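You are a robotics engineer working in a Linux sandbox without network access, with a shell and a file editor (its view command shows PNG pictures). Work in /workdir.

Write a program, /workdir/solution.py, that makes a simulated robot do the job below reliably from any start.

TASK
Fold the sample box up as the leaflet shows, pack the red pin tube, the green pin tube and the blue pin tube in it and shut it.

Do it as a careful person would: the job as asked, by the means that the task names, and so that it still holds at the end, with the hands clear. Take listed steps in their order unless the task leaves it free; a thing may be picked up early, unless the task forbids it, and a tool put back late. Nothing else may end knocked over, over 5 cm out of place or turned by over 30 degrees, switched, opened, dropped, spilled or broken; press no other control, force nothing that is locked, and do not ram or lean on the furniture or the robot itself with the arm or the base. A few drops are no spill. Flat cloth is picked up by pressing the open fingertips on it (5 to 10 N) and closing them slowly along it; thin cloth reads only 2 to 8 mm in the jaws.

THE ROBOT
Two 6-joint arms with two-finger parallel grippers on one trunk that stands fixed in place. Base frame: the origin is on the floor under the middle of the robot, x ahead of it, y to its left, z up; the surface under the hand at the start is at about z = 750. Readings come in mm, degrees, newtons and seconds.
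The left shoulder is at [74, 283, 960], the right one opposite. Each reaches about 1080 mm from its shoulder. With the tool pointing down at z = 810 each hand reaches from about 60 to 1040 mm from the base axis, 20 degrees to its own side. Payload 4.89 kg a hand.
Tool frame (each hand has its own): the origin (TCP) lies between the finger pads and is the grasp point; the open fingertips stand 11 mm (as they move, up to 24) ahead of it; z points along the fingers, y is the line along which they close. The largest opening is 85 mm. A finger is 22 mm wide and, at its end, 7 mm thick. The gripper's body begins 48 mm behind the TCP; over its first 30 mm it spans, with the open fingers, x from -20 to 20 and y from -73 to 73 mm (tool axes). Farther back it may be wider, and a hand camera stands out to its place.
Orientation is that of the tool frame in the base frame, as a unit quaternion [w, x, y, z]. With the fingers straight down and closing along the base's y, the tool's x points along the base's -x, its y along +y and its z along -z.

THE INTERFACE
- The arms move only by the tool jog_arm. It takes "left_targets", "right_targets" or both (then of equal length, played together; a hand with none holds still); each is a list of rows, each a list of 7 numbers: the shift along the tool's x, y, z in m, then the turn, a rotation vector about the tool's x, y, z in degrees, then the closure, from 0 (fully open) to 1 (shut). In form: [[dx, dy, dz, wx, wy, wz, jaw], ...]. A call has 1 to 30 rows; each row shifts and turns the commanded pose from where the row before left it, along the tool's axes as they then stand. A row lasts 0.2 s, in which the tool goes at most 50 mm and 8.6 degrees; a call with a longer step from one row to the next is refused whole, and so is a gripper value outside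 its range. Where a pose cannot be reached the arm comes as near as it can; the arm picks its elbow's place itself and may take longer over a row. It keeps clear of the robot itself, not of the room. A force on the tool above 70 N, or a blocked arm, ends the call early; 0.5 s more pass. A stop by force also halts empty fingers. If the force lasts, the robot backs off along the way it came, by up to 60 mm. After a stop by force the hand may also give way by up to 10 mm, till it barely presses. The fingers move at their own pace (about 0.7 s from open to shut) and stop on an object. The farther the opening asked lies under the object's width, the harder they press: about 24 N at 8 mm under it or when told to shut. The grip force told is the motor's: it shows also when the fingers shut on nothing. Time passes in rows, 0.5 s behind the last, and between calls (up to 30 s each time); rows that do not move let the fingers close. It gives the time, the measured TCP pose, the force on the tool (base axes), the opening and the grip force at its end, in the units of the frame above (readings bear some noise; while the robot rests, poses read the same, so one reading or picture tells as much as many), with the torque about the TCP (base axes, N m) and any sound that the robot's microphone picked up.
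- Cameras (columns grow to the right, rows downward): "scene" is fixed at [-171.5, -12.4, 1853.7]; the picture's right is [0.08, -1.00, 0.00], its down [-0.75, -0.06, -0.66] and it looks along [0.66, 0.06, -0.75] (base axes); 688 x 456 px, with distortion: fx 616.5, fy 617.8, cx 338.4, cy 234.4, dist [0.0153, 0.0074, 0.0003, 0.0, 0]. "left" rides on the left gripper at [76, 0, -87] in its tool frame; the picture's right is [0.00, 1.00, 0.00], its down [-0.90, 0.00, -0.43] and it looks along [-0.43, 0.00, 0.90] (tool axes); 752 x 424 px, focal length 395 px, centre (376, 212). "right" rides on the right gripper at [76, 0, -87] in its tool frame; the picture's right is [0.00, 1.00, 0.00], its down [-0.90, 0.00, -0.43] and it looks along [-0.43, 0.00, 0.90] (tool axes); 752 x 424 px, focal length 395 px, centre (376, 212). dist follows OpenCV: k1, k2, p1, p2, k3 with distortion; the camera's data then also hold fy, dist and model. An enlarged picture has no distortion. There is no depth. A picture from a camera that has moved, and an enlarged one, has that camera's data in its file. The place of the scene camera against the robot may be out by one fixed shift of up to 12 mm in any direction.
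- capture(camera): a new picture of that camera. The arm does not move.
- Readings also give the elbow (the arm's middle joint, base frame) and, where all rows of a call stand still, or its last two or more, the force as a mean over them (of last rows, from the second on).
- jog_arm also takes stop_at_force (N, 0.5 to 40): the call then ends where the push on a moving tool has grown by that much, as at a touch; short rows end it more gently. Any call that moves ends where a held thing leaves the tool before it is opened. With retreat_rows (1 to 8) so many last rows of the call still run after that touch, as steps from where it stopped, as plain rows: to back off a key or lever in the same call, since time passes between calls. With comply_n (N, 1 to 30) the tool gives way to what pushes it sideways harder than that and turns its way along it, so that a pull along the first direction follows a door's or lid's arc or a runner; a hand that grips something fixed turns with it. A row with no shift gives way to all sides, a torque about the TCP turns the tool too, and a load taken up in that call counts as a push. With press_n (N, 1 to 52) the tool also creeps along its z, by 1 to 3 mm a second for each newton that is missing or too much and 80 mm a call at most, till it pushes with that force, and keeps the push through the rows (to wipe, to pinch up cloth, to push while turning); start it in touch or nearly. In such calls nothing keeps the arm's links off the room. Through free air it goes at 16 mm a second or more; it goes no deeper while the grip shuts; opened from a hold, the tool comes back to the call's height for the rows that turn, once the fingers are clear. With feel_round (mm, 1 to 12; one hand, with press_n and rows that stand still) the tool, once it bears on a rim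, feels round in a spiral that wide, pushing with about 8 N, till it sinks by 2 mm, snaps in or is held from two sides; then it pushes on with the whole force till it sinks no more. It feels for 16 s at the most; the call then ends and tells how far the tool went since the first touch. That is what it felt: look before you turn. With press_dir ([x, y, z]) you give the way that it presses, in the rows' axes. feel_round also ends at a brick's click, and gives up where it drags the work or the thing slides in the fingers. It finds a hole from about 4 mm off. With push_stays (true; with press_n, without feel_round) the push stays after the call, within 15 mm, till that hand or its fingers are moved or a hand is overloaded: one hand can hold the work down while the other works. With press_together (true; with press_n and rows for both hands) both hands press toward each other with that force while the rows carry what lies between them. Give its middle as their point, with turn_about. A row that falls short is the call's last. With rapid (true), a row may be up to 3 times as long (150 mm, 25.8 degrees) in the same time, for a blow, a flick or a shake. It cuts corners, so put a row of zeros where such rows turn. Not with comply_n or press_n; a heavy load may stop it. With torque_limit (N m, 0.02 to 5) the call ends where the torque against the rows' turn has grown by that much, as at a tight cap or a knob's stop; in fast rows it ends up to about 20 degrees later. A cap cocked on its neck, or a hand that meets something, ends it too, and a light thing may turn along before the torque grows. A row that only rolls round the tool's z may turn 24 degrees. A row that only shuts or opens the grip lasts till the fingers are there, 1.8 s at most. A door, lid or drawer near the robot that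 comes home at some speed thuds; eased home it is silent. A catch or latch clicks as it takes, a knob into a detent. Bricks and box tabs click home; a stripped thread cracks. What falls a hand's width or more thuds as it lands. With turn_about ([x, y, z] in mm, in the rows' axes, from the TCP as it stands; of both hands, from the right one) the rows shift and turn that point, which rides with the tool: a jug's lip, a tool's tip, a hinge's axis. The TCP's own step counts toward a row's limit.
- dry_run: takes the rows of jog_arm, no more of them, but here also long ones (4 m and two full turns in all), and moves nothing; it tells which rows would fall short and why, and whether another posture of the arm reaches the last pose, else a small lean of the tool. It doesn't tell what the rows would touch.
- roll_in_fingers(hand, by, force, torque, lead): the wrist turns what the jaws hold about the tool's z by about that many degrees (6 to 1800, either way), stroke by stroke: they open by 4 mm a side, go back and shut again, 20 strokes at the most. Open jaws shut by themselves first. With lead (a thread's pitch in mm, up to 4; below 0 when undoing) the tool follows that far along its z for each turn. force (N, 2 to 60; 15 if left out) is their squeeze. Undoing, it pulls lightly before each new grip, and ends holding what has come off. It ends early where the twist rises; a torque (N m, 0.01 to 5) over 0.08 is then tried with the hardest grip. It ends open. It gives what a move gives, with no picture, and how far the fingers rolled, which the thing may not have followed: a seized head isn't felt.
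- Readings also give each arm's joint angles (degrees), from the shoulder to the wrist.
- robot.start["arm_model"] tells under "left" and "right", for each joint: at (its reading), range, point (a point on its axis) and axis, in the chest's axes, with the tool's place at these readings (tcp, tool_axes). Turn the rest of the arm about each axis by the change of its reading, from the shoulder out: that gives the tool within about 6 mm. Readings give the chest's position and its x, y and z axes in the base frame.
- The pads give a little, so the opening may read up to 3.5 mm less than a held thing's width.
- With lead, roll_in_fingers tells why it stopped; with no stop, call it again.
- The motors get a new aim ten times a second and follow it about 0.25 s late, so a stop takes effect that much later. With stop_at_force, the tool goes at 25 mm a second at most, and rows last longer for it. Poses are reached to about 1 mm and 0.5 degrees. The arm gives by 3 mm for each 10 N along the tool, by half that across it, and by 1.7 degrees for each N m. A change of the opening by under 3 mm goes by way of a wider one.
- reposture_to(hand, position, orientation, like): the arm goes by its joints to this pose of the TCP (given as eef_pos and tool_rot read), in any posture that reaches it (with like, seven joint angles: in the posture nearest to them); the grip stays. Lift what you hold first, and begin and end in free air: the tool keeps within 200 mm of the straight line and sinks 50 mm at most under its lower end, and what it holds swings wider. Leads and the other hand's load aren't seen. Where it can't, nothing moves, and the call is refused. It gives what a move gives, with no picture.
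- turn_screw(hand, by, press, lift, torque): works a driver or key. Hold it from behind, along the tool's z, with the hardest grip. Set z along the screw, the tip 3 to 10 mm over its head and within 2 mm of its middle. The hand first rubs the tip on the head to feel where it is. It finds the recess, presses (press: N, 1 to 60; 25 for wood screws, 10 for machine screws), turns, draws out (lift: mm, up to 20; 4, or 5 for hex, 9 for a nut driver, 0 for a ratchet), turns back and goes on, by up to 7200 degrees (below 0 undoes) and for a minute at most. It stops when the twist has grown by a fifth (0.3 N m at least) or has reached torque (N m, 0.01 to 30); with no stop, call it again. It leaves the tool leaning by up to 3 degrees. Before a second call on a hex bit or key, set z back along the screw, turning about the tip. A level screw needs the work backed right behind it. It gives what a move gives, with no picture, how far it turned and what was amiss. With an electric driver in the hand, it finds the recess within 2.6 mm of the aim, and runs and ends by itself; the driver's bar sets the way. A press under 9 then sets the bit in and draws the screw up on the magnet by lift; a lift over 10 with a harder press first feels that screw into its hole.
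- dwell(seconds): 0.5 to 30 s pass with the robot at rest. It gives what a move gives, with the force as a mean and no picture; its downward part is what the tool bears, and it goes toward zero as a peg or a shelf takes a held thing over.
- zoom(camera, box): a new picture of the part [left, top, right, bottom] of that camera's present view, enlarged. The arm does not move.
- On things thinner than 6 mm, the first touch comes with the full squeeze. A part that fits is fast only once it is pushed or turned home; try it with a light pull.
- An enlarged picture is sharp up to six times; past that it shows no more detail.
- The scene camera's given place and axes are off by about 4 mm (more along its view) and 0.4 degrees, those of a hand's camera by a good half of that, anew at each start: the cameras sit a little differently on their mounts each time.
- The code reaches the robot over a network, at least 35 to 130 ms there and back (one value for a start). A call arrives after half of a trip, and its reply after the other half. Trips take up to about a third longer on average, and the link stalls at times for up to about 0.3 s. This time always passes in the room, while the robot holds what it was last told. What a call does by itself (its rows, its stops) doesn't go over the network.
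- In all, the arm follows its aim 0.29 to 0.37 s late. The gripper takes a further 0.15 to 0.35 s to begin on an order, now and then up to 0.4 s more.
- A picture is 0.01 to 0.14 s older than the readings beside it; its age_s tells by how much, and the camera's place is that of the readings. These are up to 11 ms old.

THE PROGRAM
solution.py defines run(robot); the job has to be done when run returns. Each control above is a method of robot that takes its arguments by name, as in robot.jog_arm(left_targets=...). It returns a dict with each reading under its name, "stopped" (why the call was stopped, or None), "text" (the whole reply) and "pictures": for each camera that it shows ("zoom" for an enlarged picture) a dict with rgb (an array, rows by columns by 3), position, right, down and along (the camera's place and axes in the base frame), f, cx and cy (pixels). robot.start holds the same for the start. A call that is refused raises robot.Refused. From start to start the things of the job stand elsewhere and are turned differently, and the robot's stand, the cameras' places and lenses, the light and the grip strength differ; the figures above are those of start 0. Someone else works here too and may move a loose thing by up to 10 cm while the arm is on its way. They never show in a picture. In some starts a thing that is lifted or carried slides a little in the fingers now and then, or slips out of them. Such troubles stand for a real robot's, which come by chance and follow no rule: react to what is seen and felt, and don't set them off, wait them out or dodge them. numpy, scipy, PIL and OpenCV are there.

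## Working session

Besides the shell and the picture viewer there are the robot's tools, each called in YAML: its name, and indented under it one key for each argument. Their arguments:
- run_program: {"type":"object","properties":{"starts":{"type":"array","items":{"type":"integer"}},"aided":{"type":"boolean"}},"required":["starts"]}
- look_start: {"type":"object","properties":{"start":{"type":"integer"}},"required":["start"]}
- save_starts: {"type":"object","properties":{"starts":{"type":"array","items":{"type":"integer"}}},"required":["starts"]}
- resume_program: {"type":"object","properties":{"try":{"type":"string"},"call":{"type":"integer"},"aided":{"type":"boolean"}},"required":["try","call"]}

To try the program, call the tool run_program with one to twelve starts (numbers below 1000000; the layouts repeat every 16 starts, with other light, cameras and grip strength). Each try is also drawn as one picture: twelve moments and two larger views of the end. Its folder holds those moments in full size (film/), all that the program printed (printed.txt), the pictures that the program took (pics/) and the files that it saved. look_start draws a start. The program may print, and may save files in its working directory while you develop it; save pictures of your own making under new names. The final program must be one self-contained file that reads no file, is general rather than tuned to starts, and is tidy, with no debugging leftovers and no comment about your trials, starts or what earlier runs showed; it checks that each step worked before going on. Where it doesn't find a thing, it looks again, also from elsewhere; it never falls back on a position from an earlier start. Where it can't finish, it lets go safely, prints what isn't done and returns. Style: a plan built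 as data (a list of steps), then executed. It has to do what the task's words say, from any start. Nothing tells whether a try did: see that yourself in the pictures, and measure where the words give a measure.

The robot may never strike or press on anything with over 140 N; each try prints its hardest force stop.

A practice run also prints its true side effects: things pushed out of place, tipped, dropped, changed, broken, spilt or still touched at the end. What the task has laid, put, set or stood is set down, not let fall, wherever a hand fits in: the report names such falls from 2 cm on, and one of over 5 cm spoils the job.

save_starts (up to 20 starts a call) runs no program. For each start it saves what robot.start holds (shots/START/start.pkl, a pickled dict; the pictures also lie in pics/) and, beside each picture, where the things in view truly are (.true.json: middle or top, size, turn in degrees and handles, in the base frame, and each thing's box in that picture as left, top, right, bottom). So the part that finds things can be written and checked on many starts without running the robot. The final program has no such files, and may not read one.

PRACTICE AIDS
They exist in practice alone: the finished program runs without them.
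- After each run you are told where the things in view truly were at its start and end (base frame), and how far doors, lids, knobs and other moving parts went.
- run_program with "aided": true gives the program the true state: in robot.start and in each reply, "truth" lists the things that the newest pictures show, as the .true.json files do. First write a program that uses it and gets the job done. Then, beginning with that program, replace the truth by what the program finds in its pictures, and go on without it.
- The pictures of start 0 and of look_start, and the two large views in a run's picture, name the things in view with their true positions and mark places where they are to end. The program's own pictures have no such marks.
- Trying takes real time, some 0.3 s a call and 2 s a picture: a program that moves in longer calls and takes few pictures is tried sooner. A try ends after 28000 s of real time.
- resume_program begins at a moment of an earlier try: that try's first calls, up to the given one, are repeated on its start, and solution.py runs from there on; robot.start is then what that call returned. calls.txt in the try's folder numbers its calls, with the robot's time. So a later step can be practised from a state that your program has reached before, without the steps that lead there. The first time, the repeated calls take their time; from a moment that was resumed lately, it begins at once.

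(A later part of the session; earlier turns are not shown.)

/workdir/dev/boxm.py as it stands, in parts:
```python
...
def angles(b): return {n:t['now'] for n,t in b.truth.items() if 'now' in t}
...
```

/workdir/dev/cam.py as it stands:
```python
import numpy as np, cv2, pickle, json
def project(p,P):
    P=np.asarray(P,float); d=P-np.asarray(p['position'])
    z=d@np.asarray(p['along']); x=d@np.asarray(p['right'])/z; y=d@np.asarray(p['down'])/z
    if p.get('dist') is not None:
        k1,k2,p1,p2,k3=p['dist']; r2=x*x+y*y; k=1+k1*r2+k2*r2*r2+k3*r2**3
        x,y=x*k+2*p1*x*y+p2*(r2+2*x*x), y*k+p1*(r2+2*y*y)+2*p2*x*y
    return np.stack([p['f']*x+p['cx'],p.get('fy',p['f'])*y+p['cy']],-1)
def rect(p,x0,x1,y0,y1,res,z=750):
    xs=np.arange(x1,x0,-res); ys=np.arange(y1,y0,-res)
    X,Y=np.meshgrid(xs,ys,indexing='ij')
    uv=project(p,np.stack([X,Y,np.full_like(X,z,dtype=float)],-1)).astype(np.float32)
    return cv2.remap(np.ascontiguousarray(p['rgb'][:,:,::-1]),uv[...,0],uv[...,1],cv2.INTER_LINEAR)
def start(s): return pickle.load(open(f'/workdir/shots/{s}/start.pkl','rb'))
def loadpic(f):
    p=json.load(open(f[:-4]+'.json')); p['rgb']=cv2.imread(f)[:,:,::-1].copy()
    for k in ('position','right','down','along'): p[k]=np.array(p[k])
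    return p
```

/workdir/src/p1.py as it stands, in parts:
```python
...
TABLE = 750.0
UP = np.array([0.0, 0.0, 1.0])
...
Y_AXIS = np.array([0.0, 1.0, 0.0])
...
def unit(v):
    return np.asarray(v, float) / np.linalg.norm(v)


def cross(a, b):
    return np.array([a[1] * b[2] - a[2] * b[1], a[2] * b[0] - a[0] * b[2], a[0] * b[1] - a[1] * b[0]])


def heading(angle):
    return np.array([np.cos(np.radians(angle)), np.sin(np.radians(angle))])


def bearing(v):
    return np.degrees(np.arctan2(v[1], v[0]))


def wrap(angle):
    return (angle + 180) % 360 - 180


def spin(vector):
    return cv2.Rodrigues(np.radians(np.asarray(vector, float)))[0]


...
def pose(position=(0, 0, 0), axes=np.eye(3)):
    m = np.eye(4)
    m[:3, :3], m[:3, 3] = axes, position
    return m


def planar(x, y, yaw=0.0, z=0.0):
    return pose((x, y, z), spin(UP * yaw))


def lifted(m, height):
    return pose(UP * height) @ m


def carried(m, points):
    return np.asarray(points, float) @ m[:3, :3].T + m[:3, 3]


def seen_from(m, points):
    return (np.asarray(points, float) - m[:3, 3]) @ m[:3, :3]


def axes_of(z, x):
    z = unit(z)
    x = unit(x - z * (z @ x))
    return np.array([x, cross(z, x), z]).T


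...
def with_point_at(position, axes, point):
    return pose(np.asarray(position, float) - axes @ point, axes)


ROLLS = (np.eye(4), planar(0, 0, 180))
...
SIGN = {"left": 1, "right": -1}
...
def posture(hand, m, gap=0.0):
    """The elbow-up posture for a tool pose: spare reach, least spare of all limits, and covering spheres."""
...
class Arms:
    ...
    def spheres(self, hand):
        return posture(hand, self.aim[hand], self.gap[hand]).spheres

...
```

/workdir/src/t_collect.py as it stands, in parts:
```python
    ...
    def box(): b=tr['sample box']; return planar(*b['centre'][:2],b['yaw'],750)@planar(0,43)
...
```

View /workdir/dev/v.png

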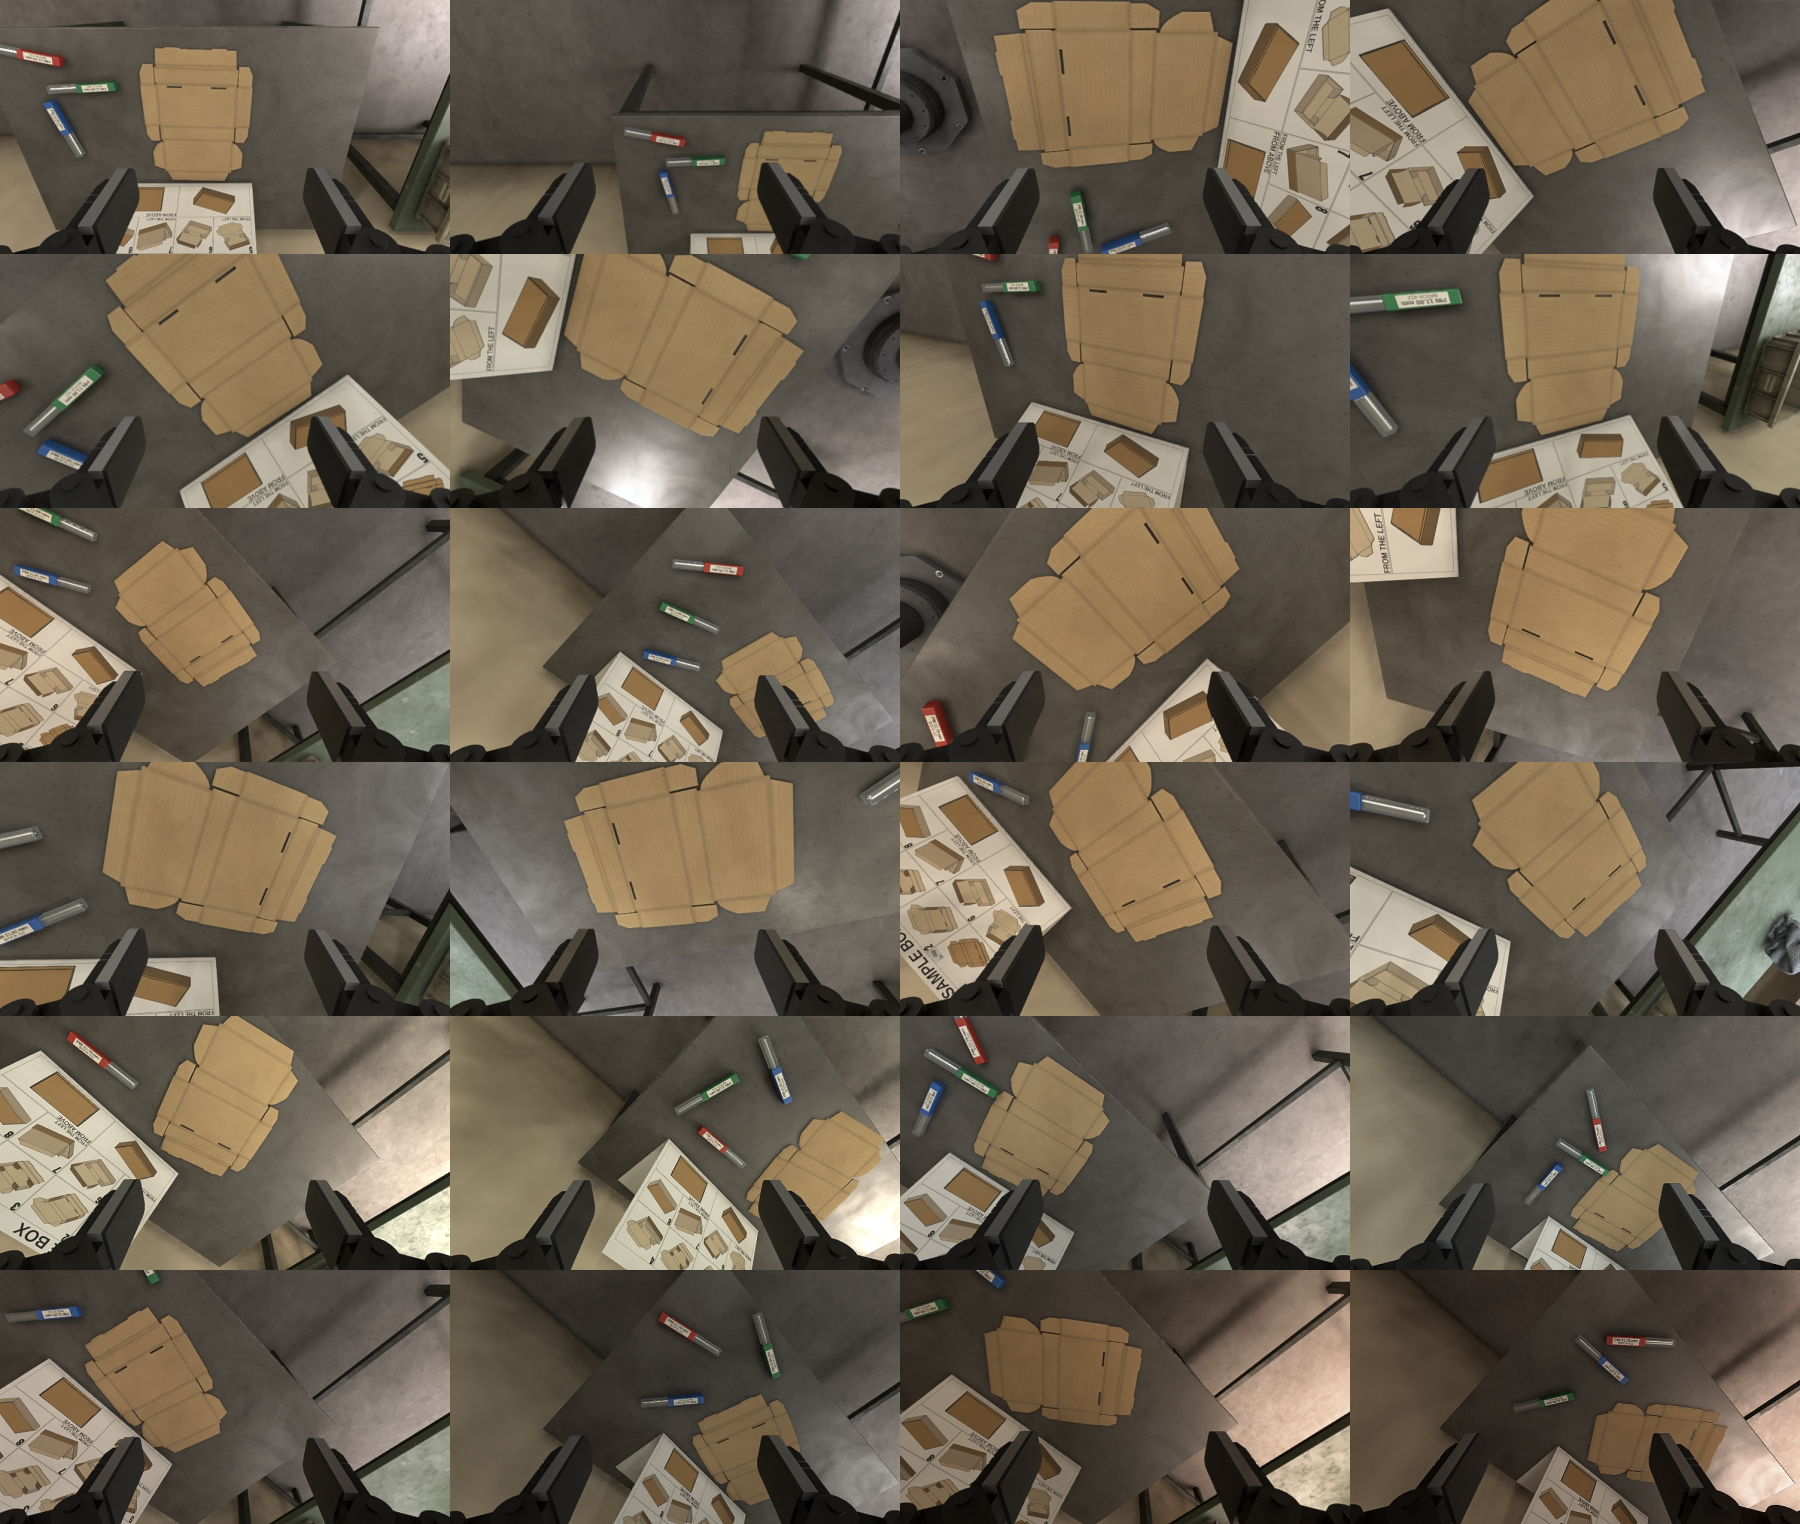

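```bash
cd /workdir/src
cat > p2.py <<'E'
# ---------------------------------------------------------------- the box

CARD = 3.0
HALF_LENGTH, HALF_WIDTH = 96.5, 56.6
SIDE, WALL, WALL_TOP, INNER_WALL, LID, WING, FLAP = 37.6, 38.0, 6.7, 35.6, 102.9, 29.7, 28.9
RIM = WALL + CARD
BLANK_MIDDLE = np.array([0.0, 43.0, 0.0])
TUBE_LENGTH, TUBE_WIDTH, SLEEVE_LENGTH = 160.0, 20.0, 84.0

Panel = namedtuple("Panel", "parent hinge outline")


def mirrored(points):
    return [(-x, y) for x, y in reversed(points)]


def build_panels():
    """The flat blank. A hinge frame has x pointing from the crease out over its panel."""
    def panel(parent, x, y, direction, outline):
        return Panel(parent, planar(x, y, direction), np.array(outline, float))

    def across(parent, y, half):
        return panel(parent, 0, y, 90 * np.sign(y), half + mirrored(half))

    panels = {
        "base": across(None, 0, [(96.5, -56.6), (96.5, 56.6)]),
        "front wall": across("base", -56.6, [(97.8, -94.7), (97.8, -56.6)]),
        "wall top": across("front wall", -94.7, [(93, -101.4), (93.2, -94.7)]),
        "inner wall": across("wall top", -101.4, [(35.7, -137), (37.3, -140), (68.5, -140), (70.5, -137),
                                                  (90.5, -137), (93, -101.4)]),
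        "back wall": across("base", 56.6, [(96.3, 56.6), (96.3, 94.6)]),
        "lid": across("back wall", 94.6, [(92.6, 94.6), (92.6, 197.5)]),
        "flap": across("lid", 197.5, [(87, 197.5), (76, 226.4)])}
    for end, s, turned in (("right", 1, list), ("left", -1, mirrored)):
        side = end + " side"
        panels[side] = panel("base", 96.5 * s, 0, 90 - 90 * s,
                             turned([(96.5, -54.5), (134.2, -54.5), (134.2, 54.5), (96.5, 54.5)]))
        panels[end + " front ear"] = panel(side, 116 * s, -53.1, -90, turned(
            [(99.5, -53.1), (99.5, -102), (122.3, -102), (132.3, -82.5), (132.3, -53.1)]))
        panels[end + " back ear"] = panel(side, 116 * s, 53.1, 90, turned(
            [(99.5, 53.1), (132.3, 53.1), (132.3, 79), (122.3, 98.5), (99.5, 98.5)]))
        panels[end + " wing"] = panel("lid", 92 * s, 155, 90 - 90 * s, turned(
            [(92, 101.3), (99, 102.7), (106, 108), (113, 117), (121.7, 133), (121.7, 178.5), (92, 190)]))
    return panels


def rim_samples(outline, spacing=4.0):
    """Points along an anticlockwise outline, and the outward normals there."""
    points, normals = [], []
    for a, b in zip(outline, np.roll(outline, -1, axis=0)):
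        count = int(np.linalg.norm(b - a) / spacing) + 1
        points += [(*(a + (b - a) * (k + 0.5) / count), 0) for k in range(count)]
        normals += [unit([b[1] - a[1], a[0] - b[0], 0])] * count
    return np.array(points), np.array(normals)


def face_samples(outline, spacing=9.0):
    grid = itertools.product(*(np.arange(lo + 6, hi, spacing) for lo, hi in zip(outline.min(0), outline.max(0))))
    inside = [(x, y, 0) for x, y in grid if cv2.pointPolygonTest(np.float32(outline), (x, y), True) > 3]
    return np.vstack([rim_samples(outline)[0], np.reshape(inside, (-1, 3))])


PANELS = build_panels()
RIMS = {name: rim_samples(panel.outline) for name, panel in PANELS.items()}
FACES = {name: face_samples(panel.outline) for name, panel in PANELS.items()}


class Box(namedtuple("Box", "place angles")):
    """Where the box lies (x, y, yaw) and how far each crease is folded."""

    @property
    def frame(self):
        return planar(*self.place, z=TABLE)

    @property
    def middle(self):
        return carried(self.frame, BLANK_MIDDLE)

    def at(self, place):
        return Box(np.array(place, float), self.angles)

    def centred(self, middle, yaw):
        return self.at((*(middle[:2] - (spin(UP * yaw) @ BLANK_MIDDLE)[:2]), yaw))

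    def folded(self, angles):
        return Box(self.place, {**self.angles, **angles})

    def panel_poses(self):
        poses = {"base": lifted(self.frame, CARD / 2)}
        for name, (parent, hinge, _) in PANELS.items():
            if parent:
                crease, fold = hinge[:3, 3], spin(-hinge[:3, 1] * self.angles[name])
                poses[name] = poses[parent] @ with_point_at(crease, fold, crease)
        return poses

    def points(self):
        return np.vstack([carried(m, FACES[name]) for name, m in self.panel_poses().items()])

    def raised_points(self):
        points = self.points()
        return points[points[:, 2] > TABLE + 7]

    def faces(self):
        return [carried(m, np.c_[PANELS[name].outline, np.full(len(PANELS[name].outline), z)])
                for name, m in self.panel_poses().items() for z in (-CARD / 2, CARD / 2)]


FLAT = Box(np.zeros(3), dict.fromkeys(PANELS, 0.0))


E
cat > ../dev/v1.py <<'E'
import pickle,glob
exec(open('/workdir/src/p1.py').read()+open('/workdir/src/p2.py').read())
from cam import project
np.set_printoptions(precision=2, suppress=True, linewidth=200)
for d in sorted(glob.glob('/workdir/runs/034*')):
    P=pickle.load(open(d+'/pics.pkl','rb'))
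    for p in (P[0],P[1],P[3],P[7]):
        T={t['name']:t for q in P[:8] for t in q['truth']}; b=T['sample box']; B=FLAT.at((*b['centre'][:2],b['yaw']))
        m=np.zeros(p['rgb'].shape[:2],np.uint8)
        for f in B.faces(): cv2.fillPoly(m,[project(p,f).round().astype(np.int32)],1)
        I=np.log(cv2.GaussianBlur(p['rgb'].astype(np.float32),(0,0),1)+6); w=I[...,0]-I[...,2]; g=I[...,1]-(I[...,0]+I[...,2])/2
        inn=cv2.erode(m,np.ones((9,9)))>0; ring=(cv2.dilate(m,np.ones((61,61)))>0)&(cv2.dilate(m,np.ones((9,9)))==0)
        print(d[-2:],'card',np.percentile(w[inn],[3,50,97]),'ring',np.percentile(w[ring],[5,50,95]),'all',np.percentile(w[:260],[15,30]),'g',np.median(g[inn]).round(2),np.median(g[ring]).round(2),'lum',np.exp(np.median(I[inn],0)).round(),np.exp(np.percentile(I[ring][:,1],[5,50,95])).round())
M=np.median([p['rgb'] for d in glob.glob('/workdir/runs/034*') for p in pickle.load(open(d+'/pics.pkl','rb'))],axis=0)
cv2.imwrite('v.png',(255*(M[:,:,::-1]/255)**.6).astype(np.uint8))
E
cd ../dev; python3 v1.py
```

```text
t0 card [0.53 0.55 0.57] ring [0.15 0.19 0.27] all [0.14 0.16] g 0.06 0.01 lum [146. 118.  84.] [ 57.  75. 168.]
t0 card [0.09 0.51 0.53] ring [0.08 0.13 0.62] all [0.11 0.13] g 0.07 0.02 lum [121. 101.  73.] [ 26.  69. 150.]
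t0 card [0.52 0.55 0.57] ring [0.14 0.16 0.22] all [0.16 0.16] g 0.06 0.01 lum [146. 118.  84.] [ 61.  82. 167.]
t0 card [0.48 0.51 0.53] ring [0.07 0.11 0.53] all [0.08 0.1 ] g 0.07 0.02 lum [127. 106.  76.] [ 55.  82. 159.]
t1 card [0.45 0.47 0.49] ring [0.05 0.11 0.21] all [0.03 0.05] g 0.07 0.02 lum [161. 136. 100.] [ 63.  87. 199.]
t1 card [0.15 0.49 0.52] ring [0.04 0.12 0.6 ] all [0.08 0.11] g 0.06 0.01 lum [165. 137. 100.] [ 28. 109. 210.]
t1 card [0.44 0.47 0.49] ring [0.04 0.09 0.12] all [0.09 0.1 ] g 0.07 0.01 lum [161. 136. 100.] [ 72. 101. 191.]
t1 card [0.47 0.5  0.53] ring [0.03 0.11 0.33] all [0.04 0.1 ] g 0.06 0.01 lum [160. 132.  97.] [ 67. 109. 226.]
10 card [0.56 0.59 0.61] ring [0.17 0.24 0.28] all [0.11 0.15] g 0.08 0.02 lum [169. 136.  94.] [ 69.  84. 101.]
10 card [0.1  0.51 0.54] ring [0.04 0.15 0.22] all [0.09 0.14] g 0.08 0.02 lum [162. 135.  97.] [ 38.  87. 134.]
10 card [0.55 0.59 0.61] ring [0.15 0.2  0.27] all [0.18 0.2 ] g 0.08 0.02 lum [172. 138.  95.] [ 74.  96. 114.]
10 card [0.49 0.53 0.55] ring [0.05 0.14 0.2 ] all [0.02 0.08] g 0.08 0.02 lum [161. 134.  95.] [ 75.  91. 131.]
12 card [0.44 0.47 0.49] ring [0.04 0.13 0.57] all [0.12 0.13] g 0.07 0.02 lum [150. 127.  93.] [ 46.  78. 118.]
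12 card [0.13 0.44 0.46] ring [0.02 0.09 0.53] all [0.1 0.1] g 0.08 0.03 lum [150. 130.  96.] [ 36.  86. 173.]
12 card [0.45 0.47 0.49] ring [0.08 0.11 0.16] all [0.1  0.13] g 0.07 0.02 lum [149. 126.  93.] [ 59.  88. 148.]
12 card [0.42 0.44 0.46] ring [0.02 0.08 0.13] all [0.04 0.09] g 0.08 0.02 lum [140. 121.  90.] [ 61.  84. 154.]
15 card [0.6  0.63 0.65] ring [0.24 0.28 0.35] all [0.28 0.29] g 0.06 0.02 lum [120.  94.  64.] [48. 60. 89.]
15 card [0.21 0.61 0.63] ring [0.22 0.26 0.45] all [0.26 0.28] g 0.05 -0.01 lum [115.  90.  63.] [ 23.  67. 171.]
15 card [0.6  0.63 0.64] ring [0.24 0.27 0.32] all [0.26 0.28] g 0.06 0.01 lum [125.  97.  67.] [ 44.  68. 123.]
15 card [0.58 0.61 0.63] ring [0.19 0.25 0.31] all [0.21 0.25] g 0.05 -0.0 lum [128.  99.  70.] [ 50.  76. 184.]
t2 card [0.51 0.54 0.55] ring [0.15 0.18 0.24] all [0.12 0.15] g 0.07 0.02 lum [169. 139.  99.] [ 78.  88. 189.]
t2 card [0.05 0.51 0.53] ring [0.09 0.16 0.26] all [0.12 0.15] g 0.08 0.03 lum [144. 121.  88.] [ 29.  81. 159.]
t2 card [0.51 0.54 0.56] ring [0.13 0.16 0.22] all [0.14 0.16] g 0.07 0.02 lum [147. 120.  85.] [ 64.  84. 165.]
t2 card [0.49 0.52 0.55] ring [0.08 0.16 0.21] all [0.08 0.16] g 0.08 0.03 lum [156. 130.  92.] [ 75.  85. 177.]
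t3 card [0.52 0.54 0.56] ring [0.16 0.2  0.22] all [0.18 0.2 ] g 0.09 0.04 lum [183. 152. 106.] [ 77.  92. 178.]
t3 card [0.1  0.53 0.55] ring [0.14 0.18 0.28] all [0.18 0.2 ] g 0.1 0.04 lum [171. 144. 100.] [ 36. 104. 229.]
t3 card [0.53 0.55 0.57] ring [0.16 0.19 0.23] all [0.18 0.2 ] g 0.09 0.03 lum [153. 128.  89.] [ 59.  84. 112.]
t3 card [0.52 0.54 0.56] ring [0.15 0.18 0.21] all [0.14 0.18] g 0.1 0.04 lum [172. 144. 100.] [ 74.  96. 183.]
t4 card [0.57 0.59 0.62] ring [0.16 0.25 0.29] all [0.24 0.26] g 0.07 0.02 lum [135. 107.  74.] [43. 67. 94.]
t4 card [0.04 0.47 0.5 ] ring [0.04 0.12 0.22] all [0.13 0.14] g 0.08 0.03 lum [142. 121.  88.] [ 35.  85. 169.]
t4 card [0.57 0.59 0.61] ring [0.2  0.24 0.28] all [0.21 0.26] g 0.07 0.02 lum [134. 106.  74.] [52. 69. 90.]
t4 card [0.45 0.48 0.5 ] ring [0.06 0.12 0.17] all [0.1  0.13] g 0.08 0.03 lum [140. 119.  87.] [ 63.  79. 152.]
```

```bash
cd /workdir/src
cat > p3.py <<'E'
# ---------------------------------------------------------------- seeing

CAMERA = np.array([76.0, 0.0, -87.0])
COLOURS = ("red", "green", "blue")


def viewpoint(target, offset, behind):
    """Tool pose that puts the camera at target + offset, looking past the open fingers at the target."""
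    axes = axes_of(-np.asarray(offset, float), np.array([*heading(behind), 0])) @ spin(Y_AXIS * 21)
    return with_point_at(np.add(target, offset), axes, CAMERA)


def sample(image, pixels):
    pixels = np.float32(pixels)
    values = cv2.remap(image, pixels.reshape(len(pixels), -1, 2), None, cv2.INTER_LINEAR)
    return values.reshape(pixels.shape[:-1] + image.shape[2:])


class Picture:
    """A hand camera's picture, balanced so that the table is grey."""

    def __init__(self, hand, data, mounts, spheres):
        self.hand, self.mounts = hand, mounts
        self.nominal = pose(data["position"], axes_of(data["along"], np.array(data["right"])))
        self.focal, self.centre = data["f"], np.array([data["cx"], data["cy"]]) - 0.5
        self.shape = data["rgb"].shape[:2]
        self.free = np.zeros(self.shape, np.float32)
        self.free[2:-2, 2:-2] = 1
        for sphere, depth in zip(spheres, seen_from(self.nominal, spheres[:, :3])[:, 2]):
            if depth > sphere[3] + 20:
                u, v = self.project(sphere[:3])
                cv2.circle(self.free, (int(u), int(v)), int(self.focal * (sphere[3] + 2) / depth), 0, -1)
        rgb = cv2.GaussianBlur(np.float32(data["rgb"]), (0, 0), 0.6) + 6
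        ratio = rgb[self.free > 0][::7]
        ratio = ratio / ratio[:, 1:2]
        warmth = ratio[:, 0] / ratio[:, 2]
        self.rgb = rgb / np.median(ratio[warmth < np.percentile(warmth, 45)], axis=0)
        red, green, blue = np.log(self.rgb).transpose(2, 0, 1)
        self.warmth, self.tint, self.light = red - blue, green - (red + blue) / 2, green
        self.card = np.clip((self.warmth - 0.1) / 0.2, 0, 1) * (self.tint > -0.03) * (self.tint < 0.2)

    @property
    def camera(self):
        mount = self.mounts[self.hand]
        return self.nominal @ pose(mount[:3], spin(mount[3:]))

    def project(self, points):
        local = seen_from(self.camera, points)
        return self.focal * local[..., :2] / np.maximum(local[..., 2:], 20) + self.centre

    def on_plane(self, pixels, height):
        camera = self.camera
        rays = np.c_[(np.asarray(pixels, float) - self.centre) / self.focal, np.ones(len(pixels))] @ camera[:3, :3].T
        return camera[:3, 3] + rays * (height - camera[2, 3]) / np.minimum(rays[:, 2:], -0.05)

    def silhouette(self, faces):
        mask = np.zeros(self.shape, np.float32)
        corners = np.int32(self.project(np.vstack(faces)) * 16)
        for face in np.split(corners, np.cumsum([len(face) for face in faces])[:-1]):
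            cv2.fillPoly(mask, [face], 1, cv2.LINE_8, 4)
        return mask


def table_grid(middle, half, cell):
    steps = np.arange(-half, half + cell / 2, cell)
    x, y = np.meshgrid(middle[0] + steps, middle[1] + steps, indexing="ij")
    return np.dstack([x, y, np.full(x.shape, TABLE + CARD)])


def search_box(pictures, box, radius):
    """Coarse place of a box with known folds: card inside its outline, none just outside."""
    cell, half = 5.0, 260
    grid = table_grid(box.middle, radius + half, cell)
    maps = [sample((2 * p.card - 1) * p.free, p.project(grid)) for p in pictures]
    patches = [p.project(table_grid(box.middle, half, cell)) for p in pictures]
    found = []
    for yaw in range(-180, 180, 3):
        faces, score = box.centred(box.middle, yaw).faces(), 0
        for picture, seen, patch in zip(pictures, maps, patches):
            inside = sample(picture.silhouette(faces), patch)
            band = np.ones((9, 9), np.uint8)
            template = 2 * inside - cv2.dilate(inside, band) - 0.7 * cv2.erode(inside, band)
            score = score + cv2.matchTemplate(seen, template, cv2.TM_CCORR)
        i, j = np.unravel_index(score.argmax(), score.shape)
        found.append((score[i, j], yaw, box.middle[:2] + cell * np.array([i, j]) - radius))
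    _, yaw, middle = max(found, key=lambda item: item[0])
    return box.centred(middle, yaw)


def match_outline(picture, box, span):
    """Pairs points of the box's outline with the card's edge in the picture.

    Returns the points (per panel, in the flat blank), the edge pixels, the outline's normals
    there, and how many points were in view.
    """
    mask, offsets = picture.silhouette(box.faces()), np.arange(-span - 2, span + 2.1, 0.5)
    excess = np.float32(picture.rgb[..., 0] - picture.rgb[..., 2]) * (picture.tint > -0.05)
    points, pixels, directions, in_view = {}, [np.zeros((0, 2))], [np.zeros((0, 2))], 0
    for name, m in box.panel_poses().items():
        rim, outward = RIMS[name]
        at, ahead, out, over = picture.project(carried(m, [rim, rim + np.cross(UP, outward), rim + outward, rim + UP]))
        normal = (ahead - at)[:, ::-1] * (1, -1)
        normal *= (np.sign(((out - at) * normal).sum(1)) / (np.linalg.norm(normal, axis=1) + 1e-9))[:, None]
        face = np.sign(((over - at) * normal).sum(1))[:, None] * CARD / 2
        lines = (at + (over - at) * face)[:, None] + offsets[:, None] * normal[:, None]
        shown = (sample(mask, lines[:, offsets >= 1.5]).max(1) < 0.6) & (sample(picture.free, lines).min(1) > 0.9)
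        profile, card = sample(excess, lines), sample(picture.card, lines)
        drop = (profile[:, 2:-6] - profile[:, 6:-2]) * (card[:, :-8] > 0.5) * (card[:, 8:] < 0.5)
        good = shown & (drop.max(1) > 8)
        weight = np.maximum(drop[good] - 0.6 * drop[good].max(1, keepdims=True), 0)
        pixels.append((lines[good, 4:-4] * weight[..., None]).sum(1) / weight.sum(1, keepdims=True))
        points[name] = (rim + UP * face)[good]
        directions.append(normal[good])
        in_view += shown.sum()
    return points, np.vstack(pixels), np.vstack(directions), in_view


def refine_box(pictures, box, calibrate=False):
    """Fits place and folds to the card's outline. Returns the box and the share of its outline that fits.

    With calibrate, the cameras' places on their mounts are fitted too.
    """
    creases = [name for name, angle in box.angles.items() if angle]
    mounts, hands = pictures[0].mounts, list(SIGN) if calibrate else []
    prior = np.r_[box.place, [box.angles[name] for name in creases], np.zeros(6 * len(hands))]
    spread = np.r_[30, 30, 10, np.full(len(creases), 3.0), [1, 1, 1, 0.15, 0.15, 0.15] * len(hands)]

    def unpacked(values):
        mounts.update(zip(hands, values[3 + len(creases):].reshape(-1, 6)))
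        return box.at(values[:3]).folded(dict(zip(creases, values[3:])))

    def misses(values):
        poses, parts = unpacked(values).panel_poses(), [(values - prior) / spread]
        for picture, (points, pixels, normals, _) in zip(pictures, matches):
            model = picture.project(np.vstack([carried(poses[name], p) for name, p in points.items()]))
            parts.append(((model - pixels) * normals).sum(1))
        return np.concatenate(parts)

    values = prior
    for span in (10, 5, 3):
        matches = [match_outline(picture, unpacked(values), span) for picture in pictures]
        values = least_squares(misses, values, loss="cauchy", f_scale=span / 4, x_scale="jac", max_nfev=15).x
    fitting = (abs(misses(values)[len(prior):]) < 1.5).sum()
    return unpacked(values), fitting / max(60, sum(match[3] for match in matches))


class Leaflet:
    """The leaflet's stand. Its frame has x along the foot, to the robot's left, and y over the free table."""

    DEPTH, HEIGHT = 195.0, 270.0

    def __init__(self, ends, start):
        self.frame = planar(*ends.mean(0), bearing(ends[1] - ends[0]), TABLE)
        self.half = np.linalg.norm(ends[1] - ends[0]) / 2
        if seen_from(self.frame, start)[1] < 0:
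            self.frame = self.frame @ ROLLS[1]

    def clearance(self, spheres):
        """From the stand, taken as a wedge, and from the wall that may be right behind it."""
        x, y, z = seen_from(self.frame, spheres[:, :3]).T
        front = np.maximum((y * self.HEIGHT + z * self.DEPTH) / np.hypot(self.HEIGHT, self.DEPTH), z - self.HEIGHT)
        stand = np.hypot(np.maximum(front, 0), np.maximum(abs(x) - self.half, 0))
        return (np.minimum(stand, y + self.DEPTH - 20) - spheres[:, 3]).min()


def find_leaflet(pictures, box):
    """The foot is the white edge that all views put at the same place on the table and that faces the box."""
    cell = 3.0
    grid = table_grid(box.middle, 660, cell)
    white, views = 0, 0
    for picture in pictures:
        on_card = (picture.silhouette(box.faces()) * picture.free) > 0
        if on_card.sum() < 500:
            continue
        bright = picture.light > np.median(picture.light[on_card]) + 0.08
        paper = np.float32(bright & (abs(picture.warmth) < 0.16))
        pixels = picture.project(grid)
        white = white + sample(paper * picture.free, pixels)
        views = views + sample(picture.free, pixels)
    agreed = np.uint8((white > 0.65 * views) & (views > 1.5))
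    agreed = cv2.morphologyEx(agreed, cv2.MORPH_CLOSE, np.ones((3, 3), np.uint8))
    bare = np.float32((white < 0.35 * views) & (views > 0.5))
    edge = np.argwhere(agreed > cv2.erode(agreed, np.ones((3, 3), np.uint8)))
    if len(edge) < 50:
        return None
    offsets = grid[edge[:, 0], edge[:, 1], :2] - box.middle[:2]
    foot = offsets[:0]
    for direction in range(-180, 180):
        normal = heading(direction)
        near = offsets[sample(bare, (edge - 3 * normal)[:, ::-1]) > 0.9]
        counts = np.histogram(near @ normal, np.arange(120, 520, 2.0))[0]
        line = near[abs(near @ normal - 121 - 2 * np.convolve(counts, np.ones(3), "same").argmax()) < 4]
        foot = max(foot, line, key=len)
    if len(foot) * cell < 200:
        return None
    along = np.linalg.svd(foot - foot.mean(0), full_matrices=False)[2][0]
    spots = np.sort((foot - foot.mean(0)) @ along)
    spots = max(np.split(spots, np.flatnonzero(np.diff(spots) > 60) + 1), key=len)
    return Leaflet(box.middle[:2] + foot.mean(0) + np.outer(spots[[0, -1]], along), box.middle)


def tube_mask(picture, colour):
    red, green, blue = np.log(picture.rgb).transpose(2, 0, 1)
    lead = {"red": red - green - 0.2, "green": green - np.maximum(red, blue) + 0.1, "blue": blue - red - 0.1}[colour]
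    if colour == "blue":
        lead = lead * (blue > green + 0.1)
    return np.uint8(lead > 0.27)


def find_tube(picture, colour, floor=TABLE):
    """A tube's frame on the floor under its middle, x toward the coloured half, and a cost for the sighting."""
    mask = cv2.morphologyEx(tube_mask(picture, colour), cv2.MORPH_CLOSE, np.ones((5, 5), np.uint8))
    blobs = cv2.findContours(mask, cv2.RETR_EXTERNAL, cv2.CHAIN_APPROX_NONE)[0]
    blobs = sorted((blob[:, 0] for blob in blobs if cv2.contourArea(blob) > 12), key=len, reverse=True)
    if not blobs:
        return None
    flats = [picture.on_plane(blob, floor + 0.75 * TUBE_WIDTH)[:, :2] for blob in blobs]
    near = [np.linalg.norm(flat.mean(0) - flats[0].mean(0)) < SLEEVE_LENGTH for flat in flats]
    rim, flat = (np.vstack(list(itertools.compress(parts, near))) for parts in (blobs, flats))
    if sample(picture.free, rim).min() < 0.9:
        return None
    sleeve = np.array(list(itertools.product((-SLEEVE_LENGTH / 2, SLEEVE_LENGTH / 2),
                                             (-TUBE_WIDTH / 2, TUBE_WIDTH / 2), (0, TUBE_WIDTH))))
    directions = heading(np.arange(0, 360, 6))
    extent = (rim @ directions).max(0)

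    def misses(place):
        miss = (picture.project(carried(planar(*place, z=floor), sleeve)) @ directions).max(0) - extent
        return miss - np.clip(miss.mean(), 0, 1.5)

    axis = np.linalg.svd(flat - flat.mean(0), full_matrices=False)[2][0]
    fit = least_squares(misses, [*flat.mean(0), bearing(axis)])
    pixel = np.linalg.norm(picture.camera[:3, 3] - (*fit.x[:2], floor)) / picture.focal
    error = np.sqrt(np.mean(fit.fun ** 2)) * pixel
    if error > 3:
        return None

    def clear_half(frame):
        """How plainly the bare half, with its pin, shows as streaks along the tube."""
        strip = [[(x, y, TUBE_WIDTH / 2) for y in np.arange(-9, 9.1, 1.5)] for x in range(-66, -14, 3)]
        steps = np.diff(sample(picture.light, picture.project(carried(frame, strip))), axis=1)
        return abs(np.median(steps, axis=0)).sum()

    frames = [planar(*fit.x, z=floor) @ roll @ planar((SLEEVE_LENGTH - TUBE_LENGTH) / 2, 0) for roll in ROLLS]
    frames.sort(key=clear_half)
    doubt = 0.2 / (clear_half(frames[1]) - clear_half(frames[0]) + 0.01)
    return frames[1], pixel + error + doubt


E
cat > ../dev/v2.py <<'E'
import pickle,glob,time
exec(''.join(open(f'/workdir/src/p{i}.py').read() for i in (1,2,3)))
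np.set_printoptions(precision=1, suppress=True, linewidth=200)
def load(p,mounts): return Picture(p['hand'],p,mounts,np.vstack([posture(h,p['tool'][h],p['gaps'][h]).spheres for h in SIGN]))
ims=[]
for d in sorted(glob.glob('/workdir/runs/034*')):
    P=pickle.load(open(d+'/pics.pkl','rb')); mounts={h:np.zeros(6) for h in SIGN}; t0=time.time()
    pics=[load(p,mounts) for p in P[:8]]; T={t['name']:t for q in P[:8] for t in q['truth']}; b=T['sample box']
    B=search_box(pics[:2],FLAT.at((700,50,0)),350); t1=time.time()
    B1,q1=refine_box(pics[:2],B); B2,q2=refine_box(pics,B1,True); t2=time.time()
    tr=np.array([*b['centre'][:2],b['yaw']])
    print(d[-2:],B.place-tr,B1.place-tr,round(q1,2),B2.place-tr,round(q2,2),[ (mounts[h][:3].round(1).tolist(),mounts[h][3:].round(2).tolist()) for h in SIGN],round(t1-t0,1),round(t2-t1,1))
    print('    single',np.abs([refine_box([p],B2)[0].place-B2.place for p in pics]).max(0).round(2))
    L=find_leaflet(pics,B2); l=T['leaflet']
    print('    leaflet',L and (seen_from(L.frame,l['centre']),round(wrap(bearing(L.frame[:2,0])-l['yaw']-180),1),round(L.half)),round(time.time()-t2,1))
    for c in COLOURS:
        t=T[c+' pin tube']; F=planar(*t['centre'][:2],t['yaw'],750); out=''
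        for p in pics:
            r=find_tube(p,c)
            if r: out+=f" {seen_from(F,r[0][:3,3])[:2]} {wrap(bearing(r[0][:2,0])-t['yaw']):.0f} c{r[1]:.1f};"
        print('    ',c,out)
    for p in (pics[1],pics[4]): ims.append(cv2.resize(np.uint8(np.clip(p.rgb[:,:,::-1]*(.5+.5*p.free[...,None])+60*p.card[...,None]*[1,0,0]+(1-p.free[...,None])*[0,0,50],0,255)),(400,226)))
cv2.imwrite('v.png',np.vstack([np.hstack(ims[i:i+4]) for i in range(0,8,4)]))
E
cd ../dev; python3 v2.py
```

```text
t0 [ 2.7 -0.5 -1. ] [ 4.1  0.1 -0.1] 0.95 [ 1.1 -0.4  0.2] 0.97 [([2.2, 0.1, -0.2], [0.41, -0.2, -0.44]), ([-0.4, -0.9, 3.8], [0.17, 0.07, 0.1])] 0.6 0.8
    single [1.1 0.7 0.1]
    leaflet (array([ -0.9, -92.4, 133. ]), np.float64(-0.2), 209) 0.8
     red  [ 2.5 -1.5] -180 c2.4;
     green  [2.3 1.7] -180 c2.6; [0.8 2.6] -179 c2.4; [1.3 3. ] -179 c2.7;
     blue  [3.5 1.7] 180 c3.1; [3.3 0.4] -180 c3.1; [2.  2.5] -179 c2.4;
t1 [ 1.9 -1.4  1. ] [-0.6 -0.5 -0.5] 0.68 [ 0.8 -0.4 -0.4] 0.97 [([3.8, 0.5, 0.0], [-0.02, -0.29, -0.24]), ([-0.1, -2.0, 1.2], [0.05, 0.5, 0.05])] 0.7 0.9
    single [0.5 0.6 0.1]
    leaflet (array([ -2.1, -91.5, 133. ]), np.float64(0.6), 210) 0.8
     red  [-0.6  2.5] -179 c3.0; [-0.2  2.3] -179 c1.9; [-75.4   1.7] 1 c7.0;
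     green  [ 4.3 -1.4] -179 c2.8;
     blue  [1.  0.9] 179 c3.6; [-0.  2.] -179 c2.4; [-75.    1.8] 0 c9.5;
10 [ 2.8 -4.7  1. ] [ 0.9 -0.7  0.2] 0.59 [ 0.3 -1.4  0.5] 0.98 [([0.1, 1.0, 2.4], [0.09, -0.08, -0.34]), ([-2.1, -3.2, -2.8], [-0.02, 0.28, -0.23])] 0.6 0.8
    single [0.5 0.5 0.1]
    leaflet (array([ -1.6, -91.9, 133. ]), np.float64(0.6), 208) 0.7
     red  [4.6 1.6] -179 c2.3;
     green  [ 1.6 -0.8] -180 c2.9;
     blue  [ 2.6 -1.8] 179 c3.4; [ 3.  -0.5] -180 c3.0; [-0.4 -0.8] -179 c4.7;
12 [-3.2  1.7 -1. ] [-3.1  1.4 -0.1] 0.56 [-0.5 -0.  -0.2] 0.98 [([0.2, -0.4, 3.3], [-0.21, -0.15, -0.11]), ([-2.5, -2.0, 1.4], [0.12, 0.13, 0.13])] 0.6 0.9
    single [0.9 0.8 0.1]Traceback (most recent call last):
  File "/workdir/dev/v2.py", line 14, in <module>
    L=find_leaflet(pics,B2); l=T['leaflet']
                               ~^^^^^^^^^^^
KeyError: 'leaflet'
```

View /workdir/dev/v.png

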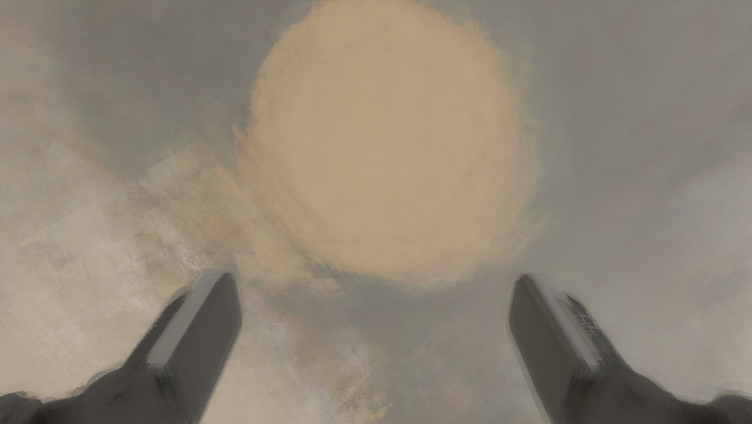

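```bash
cd /workdir; ls; ls src dev; wc -l src/* dev/*.py
```

```text
dev
pics
runs
shots
solution.py
src
start0
dev:
boxm.py
cam.py
e1.py
e10.py
e11.py
e12.py
e13.py
e14.py
e15.py
e2.py
e3.py
e4.py
e5.py
e6.py
e7.py
e8.py
e9.py
kin.py
lib0.py
mk
s
sc0.png
sc1.png
sc2.png
sc3.png
show.py
top.py
tr.py
v.png
v1.py
v2.py
w.png

src:
p1.py
p2.py
p3.py
t_collect.py
  281 src/p1.py
  110 src/p2.py
  249 src/p3.py
   42 src/t_collect.py
  153 dev/boxm.py
   18 dev/cam.py
   28 dev/e1.py
   15 dev/e10.py
   13 dev/e11.py
   25 dev/e12.py
   14 dev/e13.py
   11 dev/e14.py
   29 dev/e15.py
   22 dev/e2.py
   23 dev/e3.py
   23 dev/e4.py
    6 dev/e5.py
   26 dev/e6.py
   19 dev/e7.py
    7 dev/e8.py
   20 dev/e9.py
  122 dev/kin.py
   79 dev/lib0.py
   15 dev/show.py
   12 dev/top.py
   23 dev/tr.py
   15 dev/v1.py
   23 dev/v2.py
 1423 total
```

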